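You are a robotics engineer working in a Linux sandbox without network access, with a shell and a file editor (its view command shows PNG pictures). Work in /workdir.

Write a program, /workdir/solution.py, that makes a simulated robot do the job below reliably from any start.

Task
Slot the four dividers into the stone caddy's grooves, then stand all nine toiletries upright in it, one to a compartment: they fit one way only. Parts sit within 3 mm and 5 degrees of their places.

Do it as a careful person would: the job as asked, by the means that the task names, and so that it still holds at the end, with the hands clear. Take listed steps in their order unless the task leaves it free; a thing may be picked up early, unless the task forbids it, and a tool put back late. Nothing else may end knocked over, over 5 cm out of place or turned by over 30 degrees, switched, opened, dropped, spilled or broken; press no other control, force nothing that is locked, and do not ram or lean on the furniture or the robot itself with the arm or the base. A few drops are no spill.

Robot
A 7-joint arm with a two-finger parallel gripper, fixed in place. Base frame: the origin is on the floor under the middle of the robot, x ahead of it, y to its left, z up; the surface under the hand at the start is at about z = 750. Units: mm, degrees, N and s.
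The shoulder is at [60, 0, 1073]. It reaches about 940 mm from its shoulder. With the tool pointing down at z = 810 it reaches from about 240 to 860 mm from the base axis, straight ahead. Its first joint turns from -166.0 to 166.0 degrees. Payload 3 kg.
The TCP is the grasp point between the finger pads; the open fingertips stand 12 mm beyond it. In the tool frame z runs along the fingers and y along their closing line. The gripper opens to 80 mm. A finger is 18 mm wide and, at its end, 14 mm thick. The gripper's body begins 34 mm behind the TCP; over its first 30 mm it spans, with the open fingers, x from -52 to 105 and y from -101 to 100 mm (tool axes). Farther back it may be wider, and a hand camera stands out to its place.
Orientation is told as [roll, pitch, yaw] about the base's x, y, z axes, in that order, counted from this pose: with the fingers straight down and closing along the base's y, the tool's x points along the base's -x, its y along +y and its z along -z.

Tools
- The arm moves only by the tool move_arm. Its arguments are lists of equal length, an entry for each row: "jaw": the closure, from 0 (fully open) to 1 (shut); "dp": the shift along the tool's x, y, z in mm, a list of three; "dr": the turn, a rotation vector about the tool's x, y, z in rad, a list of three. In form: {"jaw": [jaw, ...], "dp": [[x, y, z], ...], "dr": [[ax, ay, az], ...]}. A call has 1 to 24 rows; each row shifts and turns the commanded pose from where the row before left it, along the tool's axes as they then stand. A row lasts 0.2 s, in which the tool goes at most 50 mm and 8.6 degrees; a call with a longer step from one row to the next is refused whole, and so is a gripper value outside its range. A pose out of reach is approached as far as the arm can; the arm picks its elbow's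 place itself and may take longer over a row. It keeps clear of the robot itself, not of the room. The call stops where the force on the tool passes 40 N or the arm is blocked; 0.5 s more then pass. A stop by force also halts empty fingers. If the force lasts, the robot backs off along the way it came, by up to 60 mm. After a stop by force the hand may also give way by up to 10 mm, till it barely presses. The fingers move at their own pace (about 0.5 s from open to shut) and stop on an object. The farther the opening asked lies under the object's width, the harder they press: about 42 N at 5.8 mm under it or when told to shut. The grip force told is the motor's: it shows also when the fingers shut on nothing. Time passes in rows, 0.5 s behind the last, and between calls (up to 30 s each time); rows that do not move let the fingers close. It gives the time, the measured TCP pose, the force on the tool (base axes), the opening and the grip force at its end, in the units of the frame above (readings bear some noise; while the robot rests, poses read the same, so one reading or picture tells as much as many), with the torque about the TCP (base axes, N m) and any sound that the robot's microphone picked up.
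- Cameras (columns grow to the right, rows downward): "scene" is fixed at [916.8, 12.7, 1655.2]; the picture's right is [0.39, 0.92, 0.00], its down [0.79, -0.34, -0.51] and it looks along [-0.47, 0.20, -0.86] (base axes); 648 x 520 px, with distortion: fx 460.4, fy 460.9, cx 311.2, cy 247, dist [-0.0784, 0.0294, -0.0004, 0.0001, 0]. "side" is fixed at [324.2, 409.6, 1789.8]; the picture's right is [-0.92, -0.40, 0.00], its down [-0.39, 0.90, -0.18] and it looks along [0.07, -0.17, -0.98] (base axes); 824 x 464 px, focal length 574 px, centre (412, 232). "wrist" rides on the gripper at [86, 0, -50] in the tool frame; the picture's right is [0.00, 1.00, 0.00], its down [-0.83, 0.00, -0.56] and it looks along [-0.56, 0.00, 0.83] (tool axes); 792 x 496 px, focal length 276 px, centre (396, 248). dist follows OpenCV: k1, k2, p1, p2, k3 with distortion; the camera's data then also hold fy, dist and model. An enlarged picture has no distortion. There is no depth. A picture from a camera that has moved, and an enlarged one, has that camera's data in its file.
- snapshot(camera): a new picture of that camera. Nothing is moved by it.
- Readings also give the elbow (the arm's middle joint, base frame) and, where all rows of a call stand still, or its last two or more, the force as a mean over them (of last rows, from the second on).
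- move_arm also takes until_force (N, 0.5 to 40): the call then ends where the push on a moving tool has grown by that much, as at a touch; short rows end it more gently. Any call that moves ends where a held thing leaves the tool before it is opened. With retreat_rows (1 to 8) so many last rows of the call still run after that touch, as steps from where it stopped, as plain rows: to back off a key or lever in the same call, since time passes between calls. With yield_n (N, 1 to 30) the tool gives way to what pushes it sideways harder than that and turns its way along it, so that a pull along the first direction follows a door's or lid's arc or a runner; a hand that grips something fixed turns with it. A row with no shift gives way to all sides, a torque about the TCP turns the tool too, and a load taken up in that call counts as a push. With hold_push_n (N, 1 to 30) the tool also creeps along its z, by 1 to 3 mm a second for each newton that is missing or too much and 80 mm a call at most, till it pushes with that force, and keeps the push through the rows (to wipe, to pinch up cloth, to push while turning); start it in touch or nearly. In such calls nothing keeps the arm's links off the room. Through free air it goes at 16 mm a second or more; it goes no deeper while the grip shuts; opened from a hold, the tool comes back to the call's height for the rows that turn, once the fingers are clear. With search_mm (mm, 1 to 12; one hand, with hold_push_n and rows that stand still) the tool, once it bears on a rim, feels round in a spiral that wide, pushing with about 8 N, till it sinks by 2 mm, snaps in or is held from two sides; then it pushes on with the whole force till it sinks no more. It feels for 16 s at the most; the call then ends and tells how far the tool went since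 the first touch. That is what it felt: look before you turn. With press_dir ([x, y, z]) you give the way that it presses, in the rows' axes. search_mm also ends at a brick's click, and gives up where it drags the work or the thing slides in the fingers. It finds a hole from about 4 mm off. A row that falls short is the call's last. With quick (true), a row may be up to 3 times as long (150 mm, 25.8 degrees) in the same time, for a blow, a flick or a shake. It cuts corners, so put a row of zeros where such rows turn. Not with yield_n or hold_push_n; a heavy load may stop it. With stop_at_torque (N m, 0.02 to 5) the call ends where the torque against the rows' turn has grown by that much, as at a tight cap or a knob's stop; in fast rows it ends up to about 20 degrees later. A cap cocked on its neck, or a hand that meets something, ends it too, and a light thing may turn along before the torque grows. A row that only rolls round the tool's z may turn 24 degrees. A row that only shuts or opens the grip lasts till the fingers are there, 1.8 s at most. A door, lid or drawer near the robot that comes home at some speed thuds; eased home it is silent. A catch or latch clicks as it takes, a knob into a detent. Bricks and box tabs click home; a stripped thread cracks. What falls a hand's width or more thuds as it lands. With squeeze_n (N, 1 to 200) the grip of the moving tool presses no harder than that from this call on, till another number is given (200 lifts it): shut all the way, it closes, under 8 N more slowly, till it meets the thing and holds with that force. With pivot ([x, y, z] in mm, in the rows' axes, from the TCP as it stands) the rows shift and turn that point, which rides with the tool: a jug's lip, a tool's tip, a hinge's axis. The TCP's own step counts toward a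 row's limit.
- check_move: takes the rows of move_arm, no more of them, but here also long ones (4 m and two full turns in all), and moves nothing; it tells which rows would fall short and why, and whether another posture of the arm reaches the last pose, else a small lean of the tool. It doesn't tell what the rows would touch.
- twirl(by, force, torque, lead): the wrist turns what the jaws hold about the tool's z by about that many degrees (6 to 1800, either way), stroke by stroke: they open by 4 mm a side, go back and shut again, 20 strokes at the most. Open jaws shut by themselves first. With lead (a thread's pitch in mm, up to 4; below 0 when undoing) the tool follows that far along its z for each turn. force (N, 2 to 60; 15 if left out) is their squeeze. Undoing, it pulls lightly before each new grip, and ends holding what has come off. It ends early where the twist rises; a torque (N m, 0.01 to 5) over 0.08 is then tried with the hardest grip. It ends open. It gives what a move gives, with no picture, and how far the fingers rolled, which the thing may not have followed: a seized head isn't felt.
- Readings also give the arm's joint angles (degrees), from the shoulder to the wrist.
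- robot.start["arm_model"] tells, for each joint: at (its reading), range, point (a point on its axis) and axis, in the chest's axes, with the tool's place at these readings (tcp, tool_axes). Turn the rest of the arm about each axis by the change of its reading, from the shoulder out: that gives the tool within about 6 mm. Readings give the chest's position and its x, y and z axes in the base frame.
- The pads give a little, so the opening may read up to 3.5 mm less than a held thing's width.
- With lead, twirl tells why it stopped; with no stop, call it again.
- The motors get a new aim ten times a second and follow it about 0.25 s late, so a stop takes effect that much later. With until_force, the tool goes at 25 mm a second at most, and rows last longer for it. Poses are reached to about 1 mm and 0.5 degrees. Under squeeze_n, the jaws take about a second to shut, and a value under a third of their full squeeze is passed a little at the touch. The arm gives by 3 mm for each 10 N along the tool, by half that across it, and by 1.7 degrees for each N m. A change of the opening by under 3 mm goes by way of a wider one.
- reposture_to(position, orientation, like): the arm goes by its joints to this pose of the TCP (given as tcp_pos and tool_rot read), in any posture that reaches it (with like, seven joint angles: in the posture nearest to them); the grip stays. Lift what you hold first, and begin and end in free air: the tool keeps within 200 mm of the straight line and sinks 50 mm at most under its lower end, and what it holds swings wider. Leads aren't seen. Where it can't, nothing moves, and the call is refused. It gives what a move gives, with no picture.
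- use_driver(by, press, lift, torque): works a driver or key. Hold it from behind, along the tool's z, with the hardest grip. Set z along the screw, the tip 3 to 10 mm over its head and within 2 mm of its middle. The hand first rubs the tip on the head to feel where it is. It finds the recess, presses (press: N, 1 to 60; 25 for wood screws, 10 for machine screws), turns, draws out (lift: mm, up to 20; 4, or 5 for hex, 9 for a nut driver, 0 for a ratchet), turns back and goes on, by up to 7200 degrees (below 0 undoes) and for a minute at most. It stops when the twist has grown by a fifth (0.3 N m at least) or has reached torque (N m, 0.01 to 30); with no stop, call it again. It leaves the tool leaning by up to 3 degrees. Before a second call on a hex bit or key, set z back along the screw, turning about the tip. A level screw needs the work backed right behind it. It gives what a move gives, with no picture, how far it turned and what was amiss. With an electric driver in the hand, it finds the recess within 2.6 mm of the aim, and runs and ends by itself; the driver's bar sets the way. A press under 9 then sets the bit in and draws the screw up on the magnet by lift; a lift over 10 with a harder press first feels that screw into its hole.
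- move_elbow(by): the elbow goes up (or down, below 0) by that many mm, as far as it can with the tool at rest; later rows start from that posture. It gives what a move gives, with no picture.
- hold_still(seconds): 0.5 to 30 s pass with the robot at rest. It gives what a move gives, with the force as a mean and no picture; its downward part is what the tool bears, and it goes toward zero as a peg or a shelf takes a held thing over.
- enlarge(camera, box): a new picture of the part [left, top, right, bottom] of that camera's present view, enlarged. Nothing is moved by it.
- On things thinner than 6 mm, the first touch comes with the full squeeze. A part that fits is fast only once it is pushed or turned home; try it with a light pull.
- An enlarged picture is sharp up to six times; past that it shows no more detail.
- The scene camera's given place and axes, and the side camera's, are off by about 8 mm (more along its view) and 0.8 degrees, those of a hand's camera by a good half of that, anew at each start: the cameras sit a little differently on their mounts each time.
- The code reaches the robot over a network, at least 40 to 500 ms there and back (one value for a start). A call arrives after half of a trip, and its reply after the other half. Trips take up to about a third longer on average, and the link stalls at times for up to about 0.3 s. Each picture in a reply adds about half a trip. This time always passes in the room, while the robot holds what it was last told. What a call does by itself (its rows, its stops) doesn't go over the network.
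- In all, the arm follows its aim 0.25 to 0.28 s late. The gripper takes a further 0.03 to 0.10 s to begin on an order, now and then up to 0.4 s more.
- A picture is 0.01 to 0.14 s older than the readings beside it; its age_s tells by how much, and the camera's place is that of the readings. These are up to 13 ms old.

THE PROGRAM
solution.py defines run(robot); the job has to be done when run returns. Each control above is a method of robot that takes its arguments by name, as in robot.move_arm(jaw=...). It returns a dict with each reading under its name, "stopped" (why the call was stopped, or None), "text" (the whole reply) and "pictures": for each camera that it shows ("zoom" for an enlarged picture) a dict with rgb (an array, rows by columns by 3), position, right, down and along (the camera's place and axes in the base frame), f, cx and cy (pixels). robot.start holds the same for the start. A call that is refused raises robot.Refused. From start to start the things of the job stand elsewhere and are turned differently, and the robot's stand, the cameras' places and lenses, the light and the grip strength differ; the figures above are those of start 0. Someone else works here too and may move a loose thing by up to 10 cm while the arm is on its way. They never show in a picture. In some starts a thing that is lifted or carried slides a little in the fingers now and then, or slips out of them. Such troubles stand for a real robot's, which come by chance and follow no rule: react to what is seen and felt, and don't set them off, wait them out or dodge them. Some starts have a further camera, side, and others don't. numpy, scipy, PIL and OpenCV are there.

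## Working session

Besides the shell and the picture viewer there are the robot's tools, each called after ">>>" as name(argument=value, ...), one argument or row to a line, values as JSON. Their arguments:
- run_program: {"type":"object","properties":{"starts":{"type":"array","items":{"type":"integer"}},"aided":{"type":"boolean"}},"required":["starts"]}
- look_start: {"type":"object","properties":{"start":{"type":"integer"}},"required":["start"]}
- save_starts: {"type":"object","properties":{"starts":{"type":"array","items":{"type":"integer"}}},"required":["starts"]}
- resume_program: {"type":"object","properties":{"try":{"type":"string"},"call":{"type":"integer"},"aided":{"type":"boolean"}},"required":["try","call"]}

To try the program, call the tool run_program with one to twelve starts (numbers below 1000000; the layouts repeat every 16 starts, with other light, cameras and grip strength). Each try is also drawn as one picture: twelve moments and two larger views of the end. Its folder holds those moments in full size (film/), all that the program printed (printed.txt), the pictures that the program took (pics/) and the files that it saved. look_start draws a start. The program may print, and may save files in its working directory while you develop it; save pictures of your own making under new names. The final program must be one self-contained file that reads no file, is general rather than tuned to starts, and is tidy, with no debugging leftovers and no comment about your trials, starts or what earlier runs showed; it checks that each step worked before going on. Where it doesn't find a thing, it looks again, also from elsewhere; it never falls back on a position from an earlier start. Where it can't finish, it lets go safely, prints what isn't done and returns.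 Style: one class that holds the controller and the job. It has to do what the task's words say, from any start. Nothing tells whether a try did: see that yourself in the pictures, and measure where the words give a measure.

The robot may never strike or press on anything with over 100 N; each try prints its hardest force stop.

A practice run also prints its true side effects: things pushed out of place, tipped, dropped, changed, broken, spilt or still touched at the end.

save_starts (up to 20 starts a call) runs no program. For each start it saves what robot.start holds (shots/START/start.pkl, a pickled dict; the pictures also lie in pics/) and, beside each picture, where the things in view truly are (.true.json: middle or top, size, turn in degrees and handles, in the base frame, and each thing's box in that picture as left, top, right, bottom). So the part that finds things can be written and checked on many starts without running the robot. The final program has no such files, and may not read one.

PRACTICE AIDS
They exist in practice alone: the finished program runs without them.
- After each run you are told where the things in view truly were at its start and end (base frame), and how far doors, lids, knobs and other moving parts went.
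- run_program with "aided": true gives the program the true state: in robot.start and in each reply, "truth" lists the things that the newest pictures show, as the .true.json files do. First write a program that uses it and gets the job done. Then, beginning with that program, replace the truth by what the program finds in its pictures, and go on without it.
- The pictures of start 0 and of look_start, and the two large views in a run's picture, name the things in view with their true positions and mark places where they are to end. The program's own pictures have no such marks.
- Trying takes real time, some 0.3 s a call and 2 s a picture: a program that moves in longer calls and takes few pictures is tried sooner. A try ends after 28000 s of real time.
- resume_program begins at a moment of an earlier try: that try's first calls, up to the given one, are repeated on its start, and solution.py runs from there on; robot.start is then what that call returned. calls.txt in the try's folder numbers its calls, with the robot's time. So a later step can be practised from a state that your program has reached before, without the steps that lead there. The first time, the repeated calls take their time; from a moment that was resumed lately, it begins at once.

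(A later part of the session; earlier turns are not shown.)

```bash
cd /workdir && ls && wc -l src/*.py && cat build.sh && cat dev_tail.py
```

```text
base.py
build.sh
calib.pkl
dev_tail.py
main.py
mont.py
pics
rec.py
runs
shapefit.py
shots
sol_007.py
sol_008.py
solution.py
src
start0
t_dbg.py
t_hold.py
t_lab.py
t_plan.py
t_see.py
t_see2.py
tab.py
v
vis0.py
  296 src/a_geom.py
  255 src/b_vision.py
  409 src/c_see.py
  324 src/d_plan.py
  142 src/e_job.py
 1426 total
#!/bin/bash
cd /workdir; cat src/[a-z]_*.py > main.py
if [ "$1" = final ]; then cp main.py solution.py; else cat main.py dev_tail.py > solution.py; fi


# ================= development only =================
import sys, pickle, time, os, traceback
np.set_printoptions(precision=1, suppress=True, linewidth=200)
def pack(o):
    o = dict(o)
    if 'pictures' in o:
        o['pictures'] = {k: dict(p, rgb=cv2.imencode('.png', np.asarray(p['rgb']))[1]) for k, p in o['pictures'].items()}
    return o
def unpack(o):
    o = dict(o)
    if 'pictures' in o:
        o['pictures'] = {k: dict(p, rgb=cv2.imdecode(p['rgb'], 1)) for k, p in o['pictures'].items()}
    return o
class Proxy:
    def __init__(s, robot, replay=None, upto=0):
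        s.robot = robot; s.n = 0; s.pics = 0; s.truth = None; s.old = []; s.t = 0; s.upto = upto
        if replay:
            with open(replay, 'rb') as f:
                while True:
                    try: s.old.append(pickle.load(f))
                    except Exception: break
        s.start = unpack(s.old[0][2]) if replay else robot.start
        s.Refused = robot.Refused if robot else ValueError
        s.f = open('rec.pkl', 'wb') if robot else None
        s.save('start', {}, s.start)
    def save(s, name, k, o):
        if s.f: pickle.dump((name, k, pack(o)), s.f); s.f.flush()
    def __getattr__(s, name):
        def call(**k):
            s.n += 1
            if s.n <= s.upto:
                if s.n >= len(s.old) or s.old[s.n][0] != name: raise SystemExit('replay diverged at %d %s' % (s.n, name))
                o = unpack(s.old[s.n][2])
            else: o = getattr(s.robot, name)(**k)
            s.save(name, k, o); s.t = o.get('time', s.t)
            if o.get('pictures'): s.pics += 1; s.truth = o.get('truth', s.truth)
            if o.get('stopped'): print('   #%d STOP' % s.n, str(o['stopped']).replace('the force on the tool changed by as much as was asked','touch').split('; the comm')[0][:150], 'F', o.get('force'), 'w', o.get('width'))
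            if 'sound' in o and o['sound']: print('   #%d SOUND' % s.n, o['sound'])
            return o
        return call
class Dev(CaddyJob):
    def loc(s, th, pose=None):
        pose = th.pose if pose is None else pose
        if pose is None: return 'None'
        m = apply(pose, (0, 0, th.height / 2)); l = inv(s.caddy) @ pose
        txt = '%s tilt %.1f yaw %.1f' % (l[:3, 3], angle_between(pose[:3, 2], UP), bearing(l[:3, 0]))
        T = s.robot.truth; T = T['things'] if isinstance(T, dict) else T
        c = [t for t in T or [] if t['name'] == th.name]
        if c:
            t = min(c, key=lambda t: norm(m - t['centre'])); txt += ' ERR %s ttilt %s' % (m - t['centre'], t['tilt'])
        return txt
    def say(s, *a): print('#%d p%d t%.0f' % (s.robot.n, s.robot.pics, s.robot.t), *a, flush=True)
    def calibrate(s, S):
        r = super().calibrate(S); s.say('calib', len(S), '%.2f' % r, s.mount[:3, 3], s.caddy[:3, 3], '%.2f' % bearing(s.caddy[:3, 0])); return r
    def survey(s):
        s.quiet = []; super().survey(); s.say('survey', ' '.join(s.quiet)); s.quiet = None
        for th in s.things:
            if not s.seated(th): print('     ', th.name, s.loc(th))
    quiet = None
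    def find_toiletry(s, th, views, *a):
        m = super().find_toiletry(th, views, *a)
        if s.quiet is not None: s.quiet.append('F:%s=%.2f' % (th.name[:4], m))
        return m
    def refit(s, th, views, radius):
        m, p = super().refit(th, views, radius)
        if s.quiet is not None: s.quiet.append('%s=%.2f' % (th.name[:4], m))
        elif radius > 3 or m < 0.4 or s.seated(th): s.say('  refit', th.name, '%.2f' % m, s.loc(th, p))
        return m, p
    def pick_up(s, m):
        a, b = m.thing.pose @ inv(m.hold), m.target @ inv(m.hold)
        s.say('MOVE', m.thing.name, 'to', apply(inv(s.caddy), m.target[:3, 3]), 'cost %.1f tilt %.0f/%.0f w %.0f' % (m.cost, angle_between(a[:3, 2], -UP), angle_between(b[:3, 2], -UP), m.width), 'tcp', inv(m.hold)[:3, 3])
        return super().pick_up(m)
    def measure_hold(s, **k):
        old = s.hold; s.debug = None; m = super().measure_hold(**k)
        s.say('  hold %.2f' % m, 'd', (s.hold - old)[:3, 3], turn_of(s.hold @ inv(old)), 'w', s.width, s.loc(s.held).split('yaw')[-1], '| %.2f %.2f %s %s' % s.debug if s.debug else ''); return m
    def lower(s, t):
        r = super().lower(t); s.say('  lower left %.1f' % r, 'F', s.force - s.idle_force, 'T', s.reply['ft_torque']); return r
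    def study_label(s, th):
        super().study_label(th); s.say('label', th.name, th.way_known, s.loc(th))
def run(robot):
    out = sys.stdout; sys.stdout = open('out.txt', 'w', buffering=1); t0 = time.time()
    resume = open('/workdir/resume.txt').read().split() if os.path.exists('/workdir/resume.txt') else None
    p = Proxy(robot, *((resume[0], int(resume[1])) if resume else ()))
    try: Dev(p).run()
    except BaseException: traceback.print_exc(file=sys.stdout)
    print('calls', p.n, 'pics', p.pics, 'sim', p.t, 'real %.0f cpu %.0f' % (time.time() - t0, time.process_time()))
    sys.stdout.close(); sys.stdout = out
    L = open('out.txt').read().splitlines()
    print('\n'.join(l[:150] for l in L if l.startswith(('Setback', 'Done', 'Not ', 'There', 'calls', 'Trace')))[-900:])
```

```bash
cd /workdir && cat src/a_geom.py src/b_vision.py
```

```text
"""Slot four dividers into the stone caddy, then stand nine toiletries in its compartments.

Everything is located by fitting its known shape to the wrist camera's pictures.  A pose is a
4 x 4 matrix in the base frame; lengths are in mm and angles in degrees.  The caddy's frame has x
along its long side, y away from the dividers' racks, and z = 0 on the work board.
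"""
from types import SimpleNamespace as Record

import cv2
import numpy as np
from numpy.linalg import inv, norm
from scipy.spatial import KDTree
from scipy.spatial.transform import Rotation

# The work board and the caddy.
TABLE_Z = 750.0
BOARD_THICKNESS = 9.0
BOARD_MIDDLE, BOARD_HALF = np.array([0.0, -50.0]), np.array([290.0, 140.0])
OUTER_HALF, INNER_HALF = np.array([85.0, 77.0]), np.array([73.0, 65.0])
FLOOR, RIM = 10.0, 40.0
GROOVES = ((-25.0, 39.0), (-35.0, 9.0))
GROOVE_MOUTH, GROOVE_DEPTH = 7.7, 5.0
DIVIDER_THICKNESS, DIVIDER_HEIGHT, CHAMFER = 4.0, 30.0, 1.5
DIVIDER_LENGTHS = (155.0, 139.0)
NOTCH_WIDTH = 5.0

# Regions round the caddy, as lower and upper corner: where loose things are looked for, where
# they may be set aside, and where the hand may go.
SEARCH_AREA = np.array([[-470.0, -230.0], [490.0, 250.0]])
SPARE_AREA = np.array([[-410.0, -190.0], [420.0, 240.0]])
HAND_AREA = np.array([[-492.0, -420.0], [540.0, 268.0]])
SAFE_HEIGHT = 146.0     # over the board: clears the tallest toiletry, wherever it stands

# name: footprint, is round, body's height, edge radius, colour, cap's (diameter, top, colour)
TOILETRIES = {
    "cold cream jar": ((51, 51), True, 50, 2.0, "white", None),
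    "lip balm": ((25, 25), True, 44, 2.0, "blue", (25, 64, "gold")),
    "soap carton": ((29, 51), False, 70, 0.8, "orange", None),
    "cotton bud box": ((43, 51), False, 80, 1.0, "teal", None),
    "nail polish": ((29, 37), False, 42, 4.5, "purple", (15, 80, "white")),
    "scent bottle": ((43, 25), False, 62, 3.5, "yellow", (18, 90, "gold")),
    "rose water bottle": ((57, 25), False, 78, 4.5, "red", (20, 102, "white")),
    "talc tin": ((57, 37), False, 98, 5.0, "pink", (26, 114, "white")),
    "hair oil bottle": ((37, 37), True, 96, 4.0, "green", (20, 120, "yellow")),
}

# colour: hue, its tolerance, least and most saturation, with the caddy's stone taken as grey
COLOURS = {
    "white": (0, 900, -1.0, 0.24), "blue": (218, 28, 0.28, 2.0), "gold": (36, 24, 0.45, 2.0),
    "orange": (24, 14, 0.60, 2.0), "teal": (180, 32, 0.25, 2.0), "purple": (287, 32, 0.28, 2.0),
    "yellow": (46, 13, 0.60, 2.0), "red": (358, 15, 0.55, 2.0), "pink": (342, 27, 0.20, 0.58),
    "green": (112, 38, 0.30, 2.0), "wood": (25, 18, 0.33, 2.0),
}

# The arm: shoulder to elbow, elbow to wrist, and from the wrist across and along the tool's axis.
UPPER_ARM, FOREARM, WRIST_OFFSET, TOOL_LENGTH = 326.6, 392.8, 88.0, 207.0
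UPPER_ARM_BEND, FOREARM_BEND = 14.6, 12.1
EASY_SPAN, FULL_SPAN = 704.0, 718.5
ROLL_RANGE = (-200.0, 110.0)
FULL_OPENING, PICK_SLACK, RELEASE_SLACK = 80.0, 12.0, 7.0
# Grips: how far the tool leans about its closing line, and how far it stops short.
PITCHES = [(pitch, 0) for pitch in (0, -10, 10, -20, 20, -30, 30, -38, 38, -45, 45, -53, 53)]
PITCHES += [(-50, 5), (50, 5)]
UP = np.array([0.0, 0.0, 1.0])
DOWN = np.diag([-1.0, 1.0, -1.0, 1.0])


# ---------------------------------------------------------------- poses and solids

def shift(*offset):
    pose = np.eye(4)
    pose[:3, 3] = np.ravel(offset)
    return pose


def spin(vector):
    """The turn by a rotation vector in degrees."""
    pose = np.eye(4)
    pose[:3, :3] = cv2.Rodrigues(np.radians(np.asarray(vector, float)))[0]
    return pose


def turn(axis, degrees):
    return spin(np.eye(3)["xyz".index(axis)] * degrees)


def turn_of(pose):
    """The rotation vector of a pose, in degrees."""
    return Rotation.from_matrix(pose[:3, :3]).as_rotvec(degrees=True)


def apply(pose, points):
    return np.asarray(points, float) @ pose[:3, :3].T + pose[:3, 3]


def unit(vectors):
    return vectors / (norm(vectors, axis=-1, keepdims=True) + 1e-12)


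def raised(pose, height):
    return shift(0, 0, height) @ pose


def placed(pose, point, where):
    """The pose shifted so that its own `point` comes to lie at `where`."""
    return shift(where - apply(pose, point)) @ pose


def angle_between(a, b):
    return np.degrees(np.arccos(np.clip(np.sum(a * b, axis=-1), -1, 1)))


def bearing(vector):
    return np.degrees(np.arctan2(vector[1], vector[0]))


def wrapped(degrees):
    return (degrees + 180) % 360 - 180


def twist_of(tool):
    """How far a tool that points more or less down is turned about the vertical."""
    upright = tool @ DOWN
    return bearing((upright[0, 0] + upright[1, 1], upright[1, 0] - upright[0, 1]))


def ramp(value, zero, one):
    return np.clip((value - zero) / (one - zero), 0, 1)


def lattice(*axes):
    """Every combination of the given coordinates, the first one running slowest."""
    return np.stack(np.meshgrid(*axes, indexing="ij"), -1).reshape(-1, len(axes)).astype(float)


def square(radius, step=3.0):
    """Level offsets that fill a square."""
    return lattice(*[np.arange(-radius, radius + 1, step)] * 2, [0])


def solid(x, y, z, round=False, edge=0.0, colour=None):
    """A box, or a cylinder along z, given by its extents; `core` is it without the edge radius."""
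    low, high = np.array([sorted(x), sorted(y), sorted(z)], float).T
    mid, half = (low + high) / 2, (high - low) / 2
    if round:
        angles = np.radians(np.arange(0, 360, 7.5))
        corners = np.array([(np.cos(a), np.sin(a), end) for a in angles for end in (-1, 1)])
    else:
        corners = lattice((-1, 1), (-1, 1), (-1, 1))
    return Record(mid=mid, half=half, round=round, edge=edge, colour=colour,
                  core=mid + corners * (half - edge))


def skin(part):
    """Points at most 7 mm apart all over a solid."""
    points = lattice(*[np.linspace(-1, 1, int(half / 3.5) + 2) for half in part.half])
    points = points[np.abs(points).max(1) == 1]
    if part.round:
        points[:, :2] = unit(points[:, :2]) * np.abs(points[:, :2]).max(1, keepdims=True)
    return part.mid + points * part.half


def gaps(parts, points):
    """How far each point is at least from the solids; below zero inside them."""
    least = np.full(len(points), np.inf)
    for part in parts:
        offset = np.abs(points - part.mid)
        if part.round:
            offset[:, :2] = np.hypot(offset[:, :1], offset[:, 1:2])
        least = np.minimum(least, (offset - part.half).max(1))
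    return least


def screened(eye, points, screens, margin):
    """Which points are hidden from the eye by the screens, a list of (pose, solid)."""
    if not screens or not len(points):
        return np.zeros(len(points), bool)
    frames = np.array([shift(-part.mid) @ inv(pose) for pose, part in screens])
    half = np.array([part.half for _, part in screens])[:, None] + margin
    rounds = np.array([part.round for _, part in screens])
    start = (frames[:, :3, :3] @ eye + frames[:, :3, 3])[:, None]
    ray = (points - eye) @ frames[:, :3, :3].transpose(0, 2, 1) + 1e-9
    enter, leave = (-np.sign(ray) * half - start) / ray, (np.sign(ray) * half - start) / ray
    if rounds.any():
        foot, along = start[rounds, :, :2], ray[rounds, :, :2]
        a, b = (along ** 2).sum(2), (foot * along).sum(2)
        root = np.sqrt(np.maximum(b * b - a * ((foot ** 2).sum(2) - half[rounds, :, 0] ** 2), 0))
        enter[rounds, :, :2] = ((-b - root) / a)[..., None]
        leave[rounds, :, :2] = ((-b + root) / a)[..., None]
    enter, leave = enter.max(2), leave.min(2)
    return ((enter < leave) & (leave > 0) & (enter < 1 - 1.5 / norm(points - eye, axis=1))).any(0)


def fingers(opening):
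    """The fingers' solids in the tool's frame."""
    steps = ((0, 14, -8, 12, 9), (6, 21, -21, -8, 10), (12, 27, -34, -18, 11))
    return [solid((-wide, wide), (side * (opening / 2 + inner), side * (opening / 2 + outer)),
                  (back, front))
            for side in (-1, 1) for inner, outer, back, front, wide in steps]


# The rest of the hand in the tool's frame: palm, its back, block, camera, stalk and wrist.
PALM = [solid((-25, 25), (-102, 102), (-60, -34)), solid((-32, 32), (-104, 104), (-125, -60)),
        solid((-52, -25), (-18, 18), (-98, -52)), solid((76, 116), (-15, 15), (-86, -46)),
        solid((25, 80), (-6, 6), (-110, -68)), solid((-50, 50), (-50, 50), (-260, -105))]
PALM_SKIN = np.vstack([points for part in PALM for points in (part.core, skin(part)[::5])])
FINGER_SKIN = np.vstack([skin(part) for part in fingers(1.0)])
WRIST_CAMERA = shift(86.2, 0, -49.5) @ turn("y", -34.2) @ turn("z", 90)
CADDY_WALLS = (
    [solid((s * INNER_HALF[0], s * OUTER_HALF[0]), (-OUTER_HALF[1], OUTER_HALF[1]), (0, RIM))
     for s in (-1, 1)]
    + [solid((-OUTER_HALF[0], OUTER_HALF[0]), (s * INNER_HALF[1], s * OUTER_HALF[1]), (0, RIM))
       for s in (-1, 1)])
CADDY_SKIN = np.vstack([skin(wall) for wall in CADDY_WALLS])
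RACK_SKIN = np.vstack([skin(solid((s * 43, s * 58), (-11, 11), (0, 12))) for s in (-1, 1)])
# The far corners of the work area, which belong to the crockery and the towel tray.
KEEP_OUT = [solid((383, 700), (90, 400), (-10, 95)), solid((-500, -262), (145, 400), (-10, 22))]


def hand_skin(opening):
    spread = np.sign(FINGER_SKIN) * (0, opening / 2, 0)
    return np.vstack([FINGER_SKIN + spread, PALM_SKIN])


def rim_edges(outer):
    """Points and directions along the caddy's rim: inside and round the grooves, or outside."""
    points, directions = [], []
    for axis in (0, 1):
        end, wall = (OUTER_HALF if outer else INNER_HALF)[[axis, 1 - axis]]
        corners = [(-end, wall)]
        for groove in () if outer else GROOVES[axis]:
            left, right = groove - GROOVE_MOUTH / 2, groove + GROOVE_MOUTH / 2
            corners += [(left, wall), (left, wall + GROOVE_DEPTH),
                        (right, wall + GROOVE_DEPTH), (right, wall)]
        for side in (-1, 1):
            line = (np.array(corners + [(end, wall)]) * (1, side))[:, [axis, 1 - axis]]
            for a, b in zip(line, line[1:]):
                length = norm(b - a)
                for along in np.linspace(1.5, length - 1.5, max(2, int(length / 2.5))):
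                    points.append([*(a + unit(b - a) * along), RIM])
                    directions.append([*unit(b - a), 0])
    return np.array(points), np.array(directions)


def compartments(axis):
    """The middle and the width of the caddy's three columns (axis 0) or rows (axis 1)."""
    first, second = GROOVES[axis]
    half = DIVIDER_THICKNESS / 2
    spans = ((-INNER_HALF[axis], first - half), (first + half, second - half),
             (second + half, INNER_HALF[axis]))
    return [((low + high) / 2, high - low) for low, high in spans]


def make_thing(name, parts, round, seats, notches=()):
    """A loose thing: its frame stands under its foot, `seats` are its places in the caddy.

    `pose` is None while it isn't known; `way_known` tells that its ends have been told apart.
    """
    return Record(name=name, parts=parts, round=round, seats=np.array(seats), notches=notches,
                  height=parts[-1].mid[2] + parts[-1].half[2],
                  skin=np.vstack([skin(part) for part in parts]),
                  pose=None, way_known=False, doubted=False, dropped=False)


def make_dividers():
    """The long dividers, which go in first with their notches up, and then the short ones."""
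    dividers = []
    for axis, (name, length) in enumerate(zip(("long", "short"), DIVIDER_LENGTHS)):
        end, half = length / 2, DIVIDER_THICKNESS / 2
        body = solid((-end, end), (-half, half), (0, DIVIDER_HEIGHT), colour="wood")
        body.core = np.vstack([
            lattice((-end, end), (-half, half), (CHAMFER, DIVIDER_HEIGHT - CHAMFER)),
            lattice((CHAMFER - end, end - CHAMFER), (-half, half), (0, DIVIDER_HEIGHT))])
        seats = [shift(0, groove, FLOOR) if axis == 0 else shift(groove, 0, FLOOR) @ turn("z", 90)
                 for groove in GROOVES[1 - axis]]
        notch_level = DIVIDER_HEIGHT * (0.75, 0.25)[axis]
        notches = [np.array([groove, 0, notch_level]) for groove in GROOVES[axis]]
        dividers += [make_thing(name + " divider", [body], False, seats, notches) for _ in seats]
    return dividers


def make_toiletries():
    """The toiletries, shortest first, each with the tightest compartment that takes it."""
    toiletries = []
    for name, ((width, depth), round, height, edge, colour, cap) in TOILETRIES.items():
        parts = [solid((-width / 2, width / 2), (-depth / 2, depth / 2), (0, height),
                       round, edge, colour)]
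        if cap:
            across = (-cap[0] / 2, cap[0] / 2)
            parts.append(solid(across, across, (height, cap[1]), True, 1.2, cap[2]))
        x, y = (min((room, middle) for middle, room in compartments(axis) if room > size)[1]
                for axis, size in enumerate((width, depth)))
        seats = [shift(x, y, FLOOR) @ turn("z", yaw) for yaw in range(0, 360, 15 if round else 180)]
        toiletries.append(make_thing(name, parts, round, seats))
    return sorted(toiletries, key=lambda thing: thing.height)


# ---------------------------------------------------------------- pictures

def make_view(picture):
    """A picture with its camera; `told` is the camera's pose as the robot gives it."""
    told = shift(picture["position"])
    axes = np.array([picture["right"], picture["down"], picture["along"]], float).T
    told[:3, :3] = Rotation.from_matrix(axes).as_matrix()
    rgb = cv2.GaussianBlur(np.asarray(picture["rgb"], np.float32), (0, 0), 0.8)
    return Record(rgb=rgb, told=told, camera=told, f=float(picture["f"]),
                  centre=np.array([picture["cx"], picture["cy"]], float) - 0.5,
                  size=np.array(rgb.shape[1::-1]), stone=np.ones(3), hand=[], maps={})


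def project(view, points):
    seen = (points - view.camera[:3, 3]) @ view.camera[:3, :3]
    return seen[..., :2] / np.maximum(seen[..., 2:], 1e-3) * view.f + view.centre


def in_frame(view, pixels, border=2):
    return ((pixels > border) & (pixels < view.size - 1 - border)).all(-1)


def sample(image, pixels):
    """The image at an array of pixel positions."""
    grid = np.clip(pixels, -1e4, 1e4).astype(np.float32).reshape(-1, 2)
    count = len(grid)
    grid = np.resize(grid, (count // 512 + 1, 512, 2))
    values = cv2.remap(image, grid, None, cv2.INTER_LINEAR, borderMode=cv2.BORDER_REPLICATE)
    return values.reshape(-1, *image.shape[2:])[:count].reshape(pixels.shape[:-1] + image.shape[2:])


def pixels_per_mm(view, point):
    return view.f / max((point - view.camera[:3, 3]) @ view.camera[:3, 2], 30.0)


def balanced(view):
    """The picture in units of the stone's colour."""
    if "balanced" not in view.maps:
        view.maps["balanced"] = (view.rgb / view.stone).astype(np.float32)
    return view.maps["balanced"]


def likeness(view, colour):
    """For each pixel, from 0 to 1, how well it has that colour."""
    if colour not in view.maps:
        hue, saturation, value = cv2.split(cv2.cvtColor(balanced(view), cv2.COLOR_RGB2HSV))
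        aim, tolerance, least, most = COLOURS[colour]
        strength = (ramp(value, 0.3, 0.5) if colour == "white"
                    else ramp(saturation * value, 0.03, 0.07))
        view.maps[colour] = (
            ramp(np.abs((hue - aim + 180) % 360 - 180), tolerance, 0.6 * tolerance) * strength
            * ramp(saturation, least - 0.05, least + 0.05)
            * ramp(saturation, most + 0.05, most - 0.05)).astype(np.float32)
    return view.maps[colour]


def contrast(a, b):
    """From 0 to 1, how plainly two balanced colours differ."""
    return ramp(norm(a - b, axis=-1) / (norm(a + b, axis=-1) / 2 + 0.3), 0.03, 0.18)


def uncovered(view, screens):
    """1 where the picture isn't covered by the screens, a list of (pose, solid)."""
    free = np.ones(view.rgb.shape[:2], np.float32)
    for pose, part in screens:
        corners = apply(pose, part.mid + (part.core - part.mid) * part.half / (part.half - part.edge))
        if ((corners - view.camera[:3, 3]) @ view.camera[:3, 2]).min() > 2:
            pixels = np.round(project(view, corners)).astype(np.int32)
            cv2.fillConvexPoly(free, cv2.convexHull(pixels), 0.0)
    free[[0, -1]] = free[:, [0, -1]] = 0
    return cv2.erode(free, np.ones((3, 3), np.uint8))


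def unobstructed(view):
    """1 where the picture isn't covered by the fingers."""
    if "open" not in view.maps:
        view.maps["open"] = uncovered(view, view.hand)
    return view.maps["open"]


def outline(view, part, pose, spacing):
    """Points about `spacing` mm apart on a solid's silhouette, and their outward normals."""
    core, eye = apply(pose, part.core), view.camera[:3, 3]
    if ((core - eye) @ view.camera[:3, 2]).min() < 5:
        return np.empty((0, 3)), np.empty((0, 3))
    starts = core[cv2.convexHull(project(view, core).astype(np.float32), returnPoints=False)[:, 0]]
    sides = np.roll(starts, -1, 0) - starts
    normals = np.cross(sides, starts - eye)
    lengths = norm(normals, axis=1) / norm(starts + sides / 2 - eye, axis=1) + 1e-9
    ends = np.cumsum(lengths)
    along = np.arange(spacing / 2, ends[-1], spacing)
    side = np.searchsorted(ends, along)
    points = starts[side] + sides[side] * (1 - (ends[side] - along) / lengths[side])[:, None]
    normals = unit(normals[side])
    normals *= np.sign(np.sum(normals * (points - core.mean(0)), 1))[:, None]
    return points + part.edge * normals, normals


def visible_outlines(view, thing, pose, spacing, screens):
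    """For each part of a thing: the part, and the points and normals of its outline in sight."""
    for part in thing.parts:
        points, normals = outline(view, part, pose, spacing)
        own = [(pose, other) for other in thing.parts if other is not part]
        eye = view.camera[:3, 3]
        hidden = screened(eye, points, own, 0.0) | screened(eye, points, screens, 0.7)
        yield part, points[~hidden], normals[~hidden]


def outline_marks(view, part, points, normals):
    """For outline points: has the inside the part's colour, unlike the outside; are they seen."""
    step = min(2.2, part.half.min() * 0.9) * normals
    inner, outer = project(view, points - step), project(view, points + step)
    marks = sample(likeness(view, part.colour), inner)
    marks *= contrast(sample(balanced(view), inner), sample(balanced(view), outer))
    if part.colour != "white":
        marks *= 1 - 0.6 * sample(likeness(view, part.colour), outer)
    seen = sample(unobstructed(view), inner) * sample(unobstructed(view), outer)
    return marks * seen, seen


def match_edges(view, points, normals, reach, colour=None):
    """Find the picture's edge within `reach` pixels across each point of a model's edge."""
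    pixels = project(view, points)
    across = unit((normals @ view.camera[:3, :3])[:, :2])
    along = across[:, ::-1] * (1, -1)
    steps = np.arange(-reach - 2, reach + 3)
    comb = (pixels[:, None, None] + steps[:, None, None] * across[:, None, None]
            + np.array([-1.5, 0, 1.5])[:, None] * along[:, None, None])
    profile = sample(view.rgb, comb).mean(2)
    slope = norm(profile[:, 2:] - profile[:, :-2], axis=2)
    merit = np.minimum(slope, 10 + 0.3 * slope) * np.exp(-0.5 * (steps[1:-1] / reach) ** 2)
    if colour:
        inner = sample(likeness(view, colour), comb[:, 1:-1, 1] - 2.5 * across[:, None])
        outer = sample(likeness(view, colour), comb[:, 1:-1, 1] + 2.5 * across[:, None])
        merit *= (0.3 + inner) * (1.3 - outer * (0.5 if colour == "white" else 1.0))
    peak = (slope[:, 1:-1] >= slope[:, :-2]) & (slope[:, 1:-1] >= slope[:, 2:])
    row, best = np.arange(len(points)), (merit[:, 1:-1] * peak).argmax(1) + 1
    before, top, after = slope[row, best - 1], slope[row, best], slope[row, best + 1]
    offset = steps[best + 1] + 0.5 * (before - after) / np.minimum(before - 2 * top + after, -1e-6)
    found = peak[row, best - 1] & (top > 3) & in_frame(view, pixels)
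    return Record(view=view, points=points[found], across=across[found],
                  pixels=(pixels + offset[:, None] * across)[found],
                  sought=int(in_frame(view, pixels).sum()))


def misses(match, points):
    """By how many pixels the points miss their matched edges, and the gradient of that."""
    view = match.view
    seen = apply(inv(view.camera), points)
    lean = np.sum(match.across * seen[:, :2], 1) / seen[:, 2]
    gradient = np.c_[match.across, -lean] * (view.f / seen[:, 2:])
    miss = np.sum((project(view, points) - match.pixels) * match.across, 1)
    return miss, gradient @ view.camera[:3, :3].T


def robust_step(miss, slopes, scale, drift, prior):
    """A Gauss-Newton step that heeds no outliers and is drawn back toward zero drift."""
    weighted = slopes.T * (0.3 / (1 + (miss / scale) ** 2) ** 2)
    return -np.linalg.solve(weighted @ slopes + prior, weighted @ miss + prior @ drift)


def fit_pose(matcher, pose, pivot, axes, spread, reaches):
    """Fit a pose to edges.  `spread` tells how far it may shift along and turn about `axes`.

    `matcher(pose, reach)` gives the matched edges.  Returns the pose, the share of the edges in
    sight that support it, and the matches.
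    """
    basis = np.kron(np.eye(2), axes)
    prior = basis @ np.diag(np.asarray(spread, float) ** -2) @ basis.T
    anchor, drift, fitted = apply(inv(pose), pivot), np.zeros(6), pose
    for reach in reaches:
        matches, start = matcher(fitted, reach), inv(fitted)
        if not sum(len(match.points) for match in matches):
            return fitted, 0.0, matches
        for _ in range(3):
            centre, rows = apply(fitted, anchor), []
            for match in matches:
                points = apply(fitted @ start, match.points)
                miss, gradient = misses(match, points)
                scale = max(0.6, 0.45 * reach * pixels_per_mm(match.view, centre))
                rows.append(np.c_[miss, np.full(len(miss), scale), gradient,
                                  np.radians(np.cross(points - centre, gradient))])
            rows = np.vstack(rows)
            drift += robust_step(rows[:, 0], rows[:, 2:], rows[:, 1], drift, prior)
            fitted = shift(pivot + drift[:3]) @ spin(drift[3:]) @ shift(-pivot) @ pose
    support = np.sum(np.abs(rows[:, 0]) < 1.2) / max(sum(match.sought for match in matches), 1)
    return fitted, support, matches


def notch_marks(view, thing, pose):
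    """From 0 to 1, how plainly a view shows a divider's notches where the pose has them."""
    face = np.sign(apply(inv(pose), view.camera[:3, 3])[1]) * DIVIDER_THICKNESS / 2
    marks = []
    for notch in thing.notches:
        points = notch + lattice((-6, -1, 0, 1, 6), [face], np.arange(-5, 6, 2))
        left, *inside, right = sample(balanced(view), project(view, apply(pose, points))).reshape(5, -1, 3)
        marks.append(max(np.minimum(contrast(middle, left), contrast(middle, right)).mean()
                         for middle in inside))
    return np.mean(marks)


def print_on(view, thing, screens):
    """The area of print that a view shows on a toiletry's sides, and the print's mean height."""
    body, eye = thing.parts[0], view.camera[:3, 3]
    heights = np.arange(0.1, 0.9, 0.5 / thing.height) * thing.height
    if thing.round:
        angles = np.arange(0, 2 * np.pi, 0.5 / body.half[0])
        normals = np.c_[np.cos(angles), np.sin(angles), 0 * angles]
        girth = normals * body.half
    else:
        girth = lattice((-body.half[0], body.half[0]), np.arange(4 - body.half[1], body.half[1] - 4, 0.5), [0])
        normals = np.sign(girth) * (1, 0, 0)
    points = apply(thing.pose, girth + heights[:, None, None] * UP)
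    pixels = project(view, points)
    facing = np.sum(unit(eye - points) * (normals @ thing.pose[:3, :3].T), -1) > 0.4
    hidden = screened(eye, points.reshape(-1, 3), screens, 4.0).reshape(facing.shape)
    seen = cv2.erode((facing & ~hidden & in_frame(view, pixels)).astype(np.uint8), np.ones((7, 7), np.uint8))
    light = (40 * np.log(sample(view.rgb, pixels).sum(2) + 30)).clip(0, 255).astype(np.uint8)
    lighter = light.astype(float) - cv2.medianBlur(light, 21)
    ink = seen * ((-lighter if body.colour == "white" else lighter) > 7)
    return ink.sum() / 4, ink.sum(1) @ heights / max(ink.sum(), 1)


def board_guesses(views):
    """Likely poses of the caddy: a light block on a dark oblong with light table round it."""
    step, count = 8.0, 260
    cells = lattice((np.arange(count) - 60) * step, (np.arange(count) - 120) * step, [TABLE_Z + 15])
    local = lattice(np.arange(-55, 56) * step, np.arange(-55, 56) * step, [0])
    yaws = np.arange(0, 360, 4)
    scores = np.zeros((len(yaws), count, count), np.float32)
    for view in views:
        pixels = project(view, cells)
        seen = sample(unobstructed(view), pixels).reshape(count, count)
        light = sample(np.log(view.rgb.mean(2) + 5), pixels).reshape(count, count) * seen
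        for index, yaw in enumerate(yaws):
            spots = apply(turn("z", -yaw), local)[:, :2]
            beyond = (np.abs(spots - BOARD_MIDDLE) - BOARD_HALF).max(1)
            on_caddy = (np.abs(spots) - OUTER_HALF).max(1)
            table = (beyond > 5) & (beyond < 60) & (spots[:, 1] > BOARD_MIDDLE[1] - BOARD_HALF[1])
            means = []
            for region in (on_caddy < 0, table, (beyond < -5) & (on_caddy > 5)):
                kernel = (region / region.sum()).reshape(111, 111).astype(np.float32)
                share = cv2.filter2D(seen, -1, kernel)
                mean = cv2.filter2D(light, -1, kernel) / np.maximum(share, 0.01)
                means.append(np.where(share > 0.6, mean, np.nan))
            scores[index] += np.nan_to_num(np.minimum(means[0], means[1]) - means[2])
    guesses = []
    for _ in range(3):
        index, i, j = np.unravel_index(scores.argmax(), scores.shape)
        x, y, _ = cells[i * count + j]
        guesses.append(shift(x, y, TABLE_Z + BOARD_THICKNESS) @ turn("z", yaws[index]))
        scores[:, max(i - 10, 0):i + 11, max(j - 10, 0):j + 11] = -9
    return guesses
```

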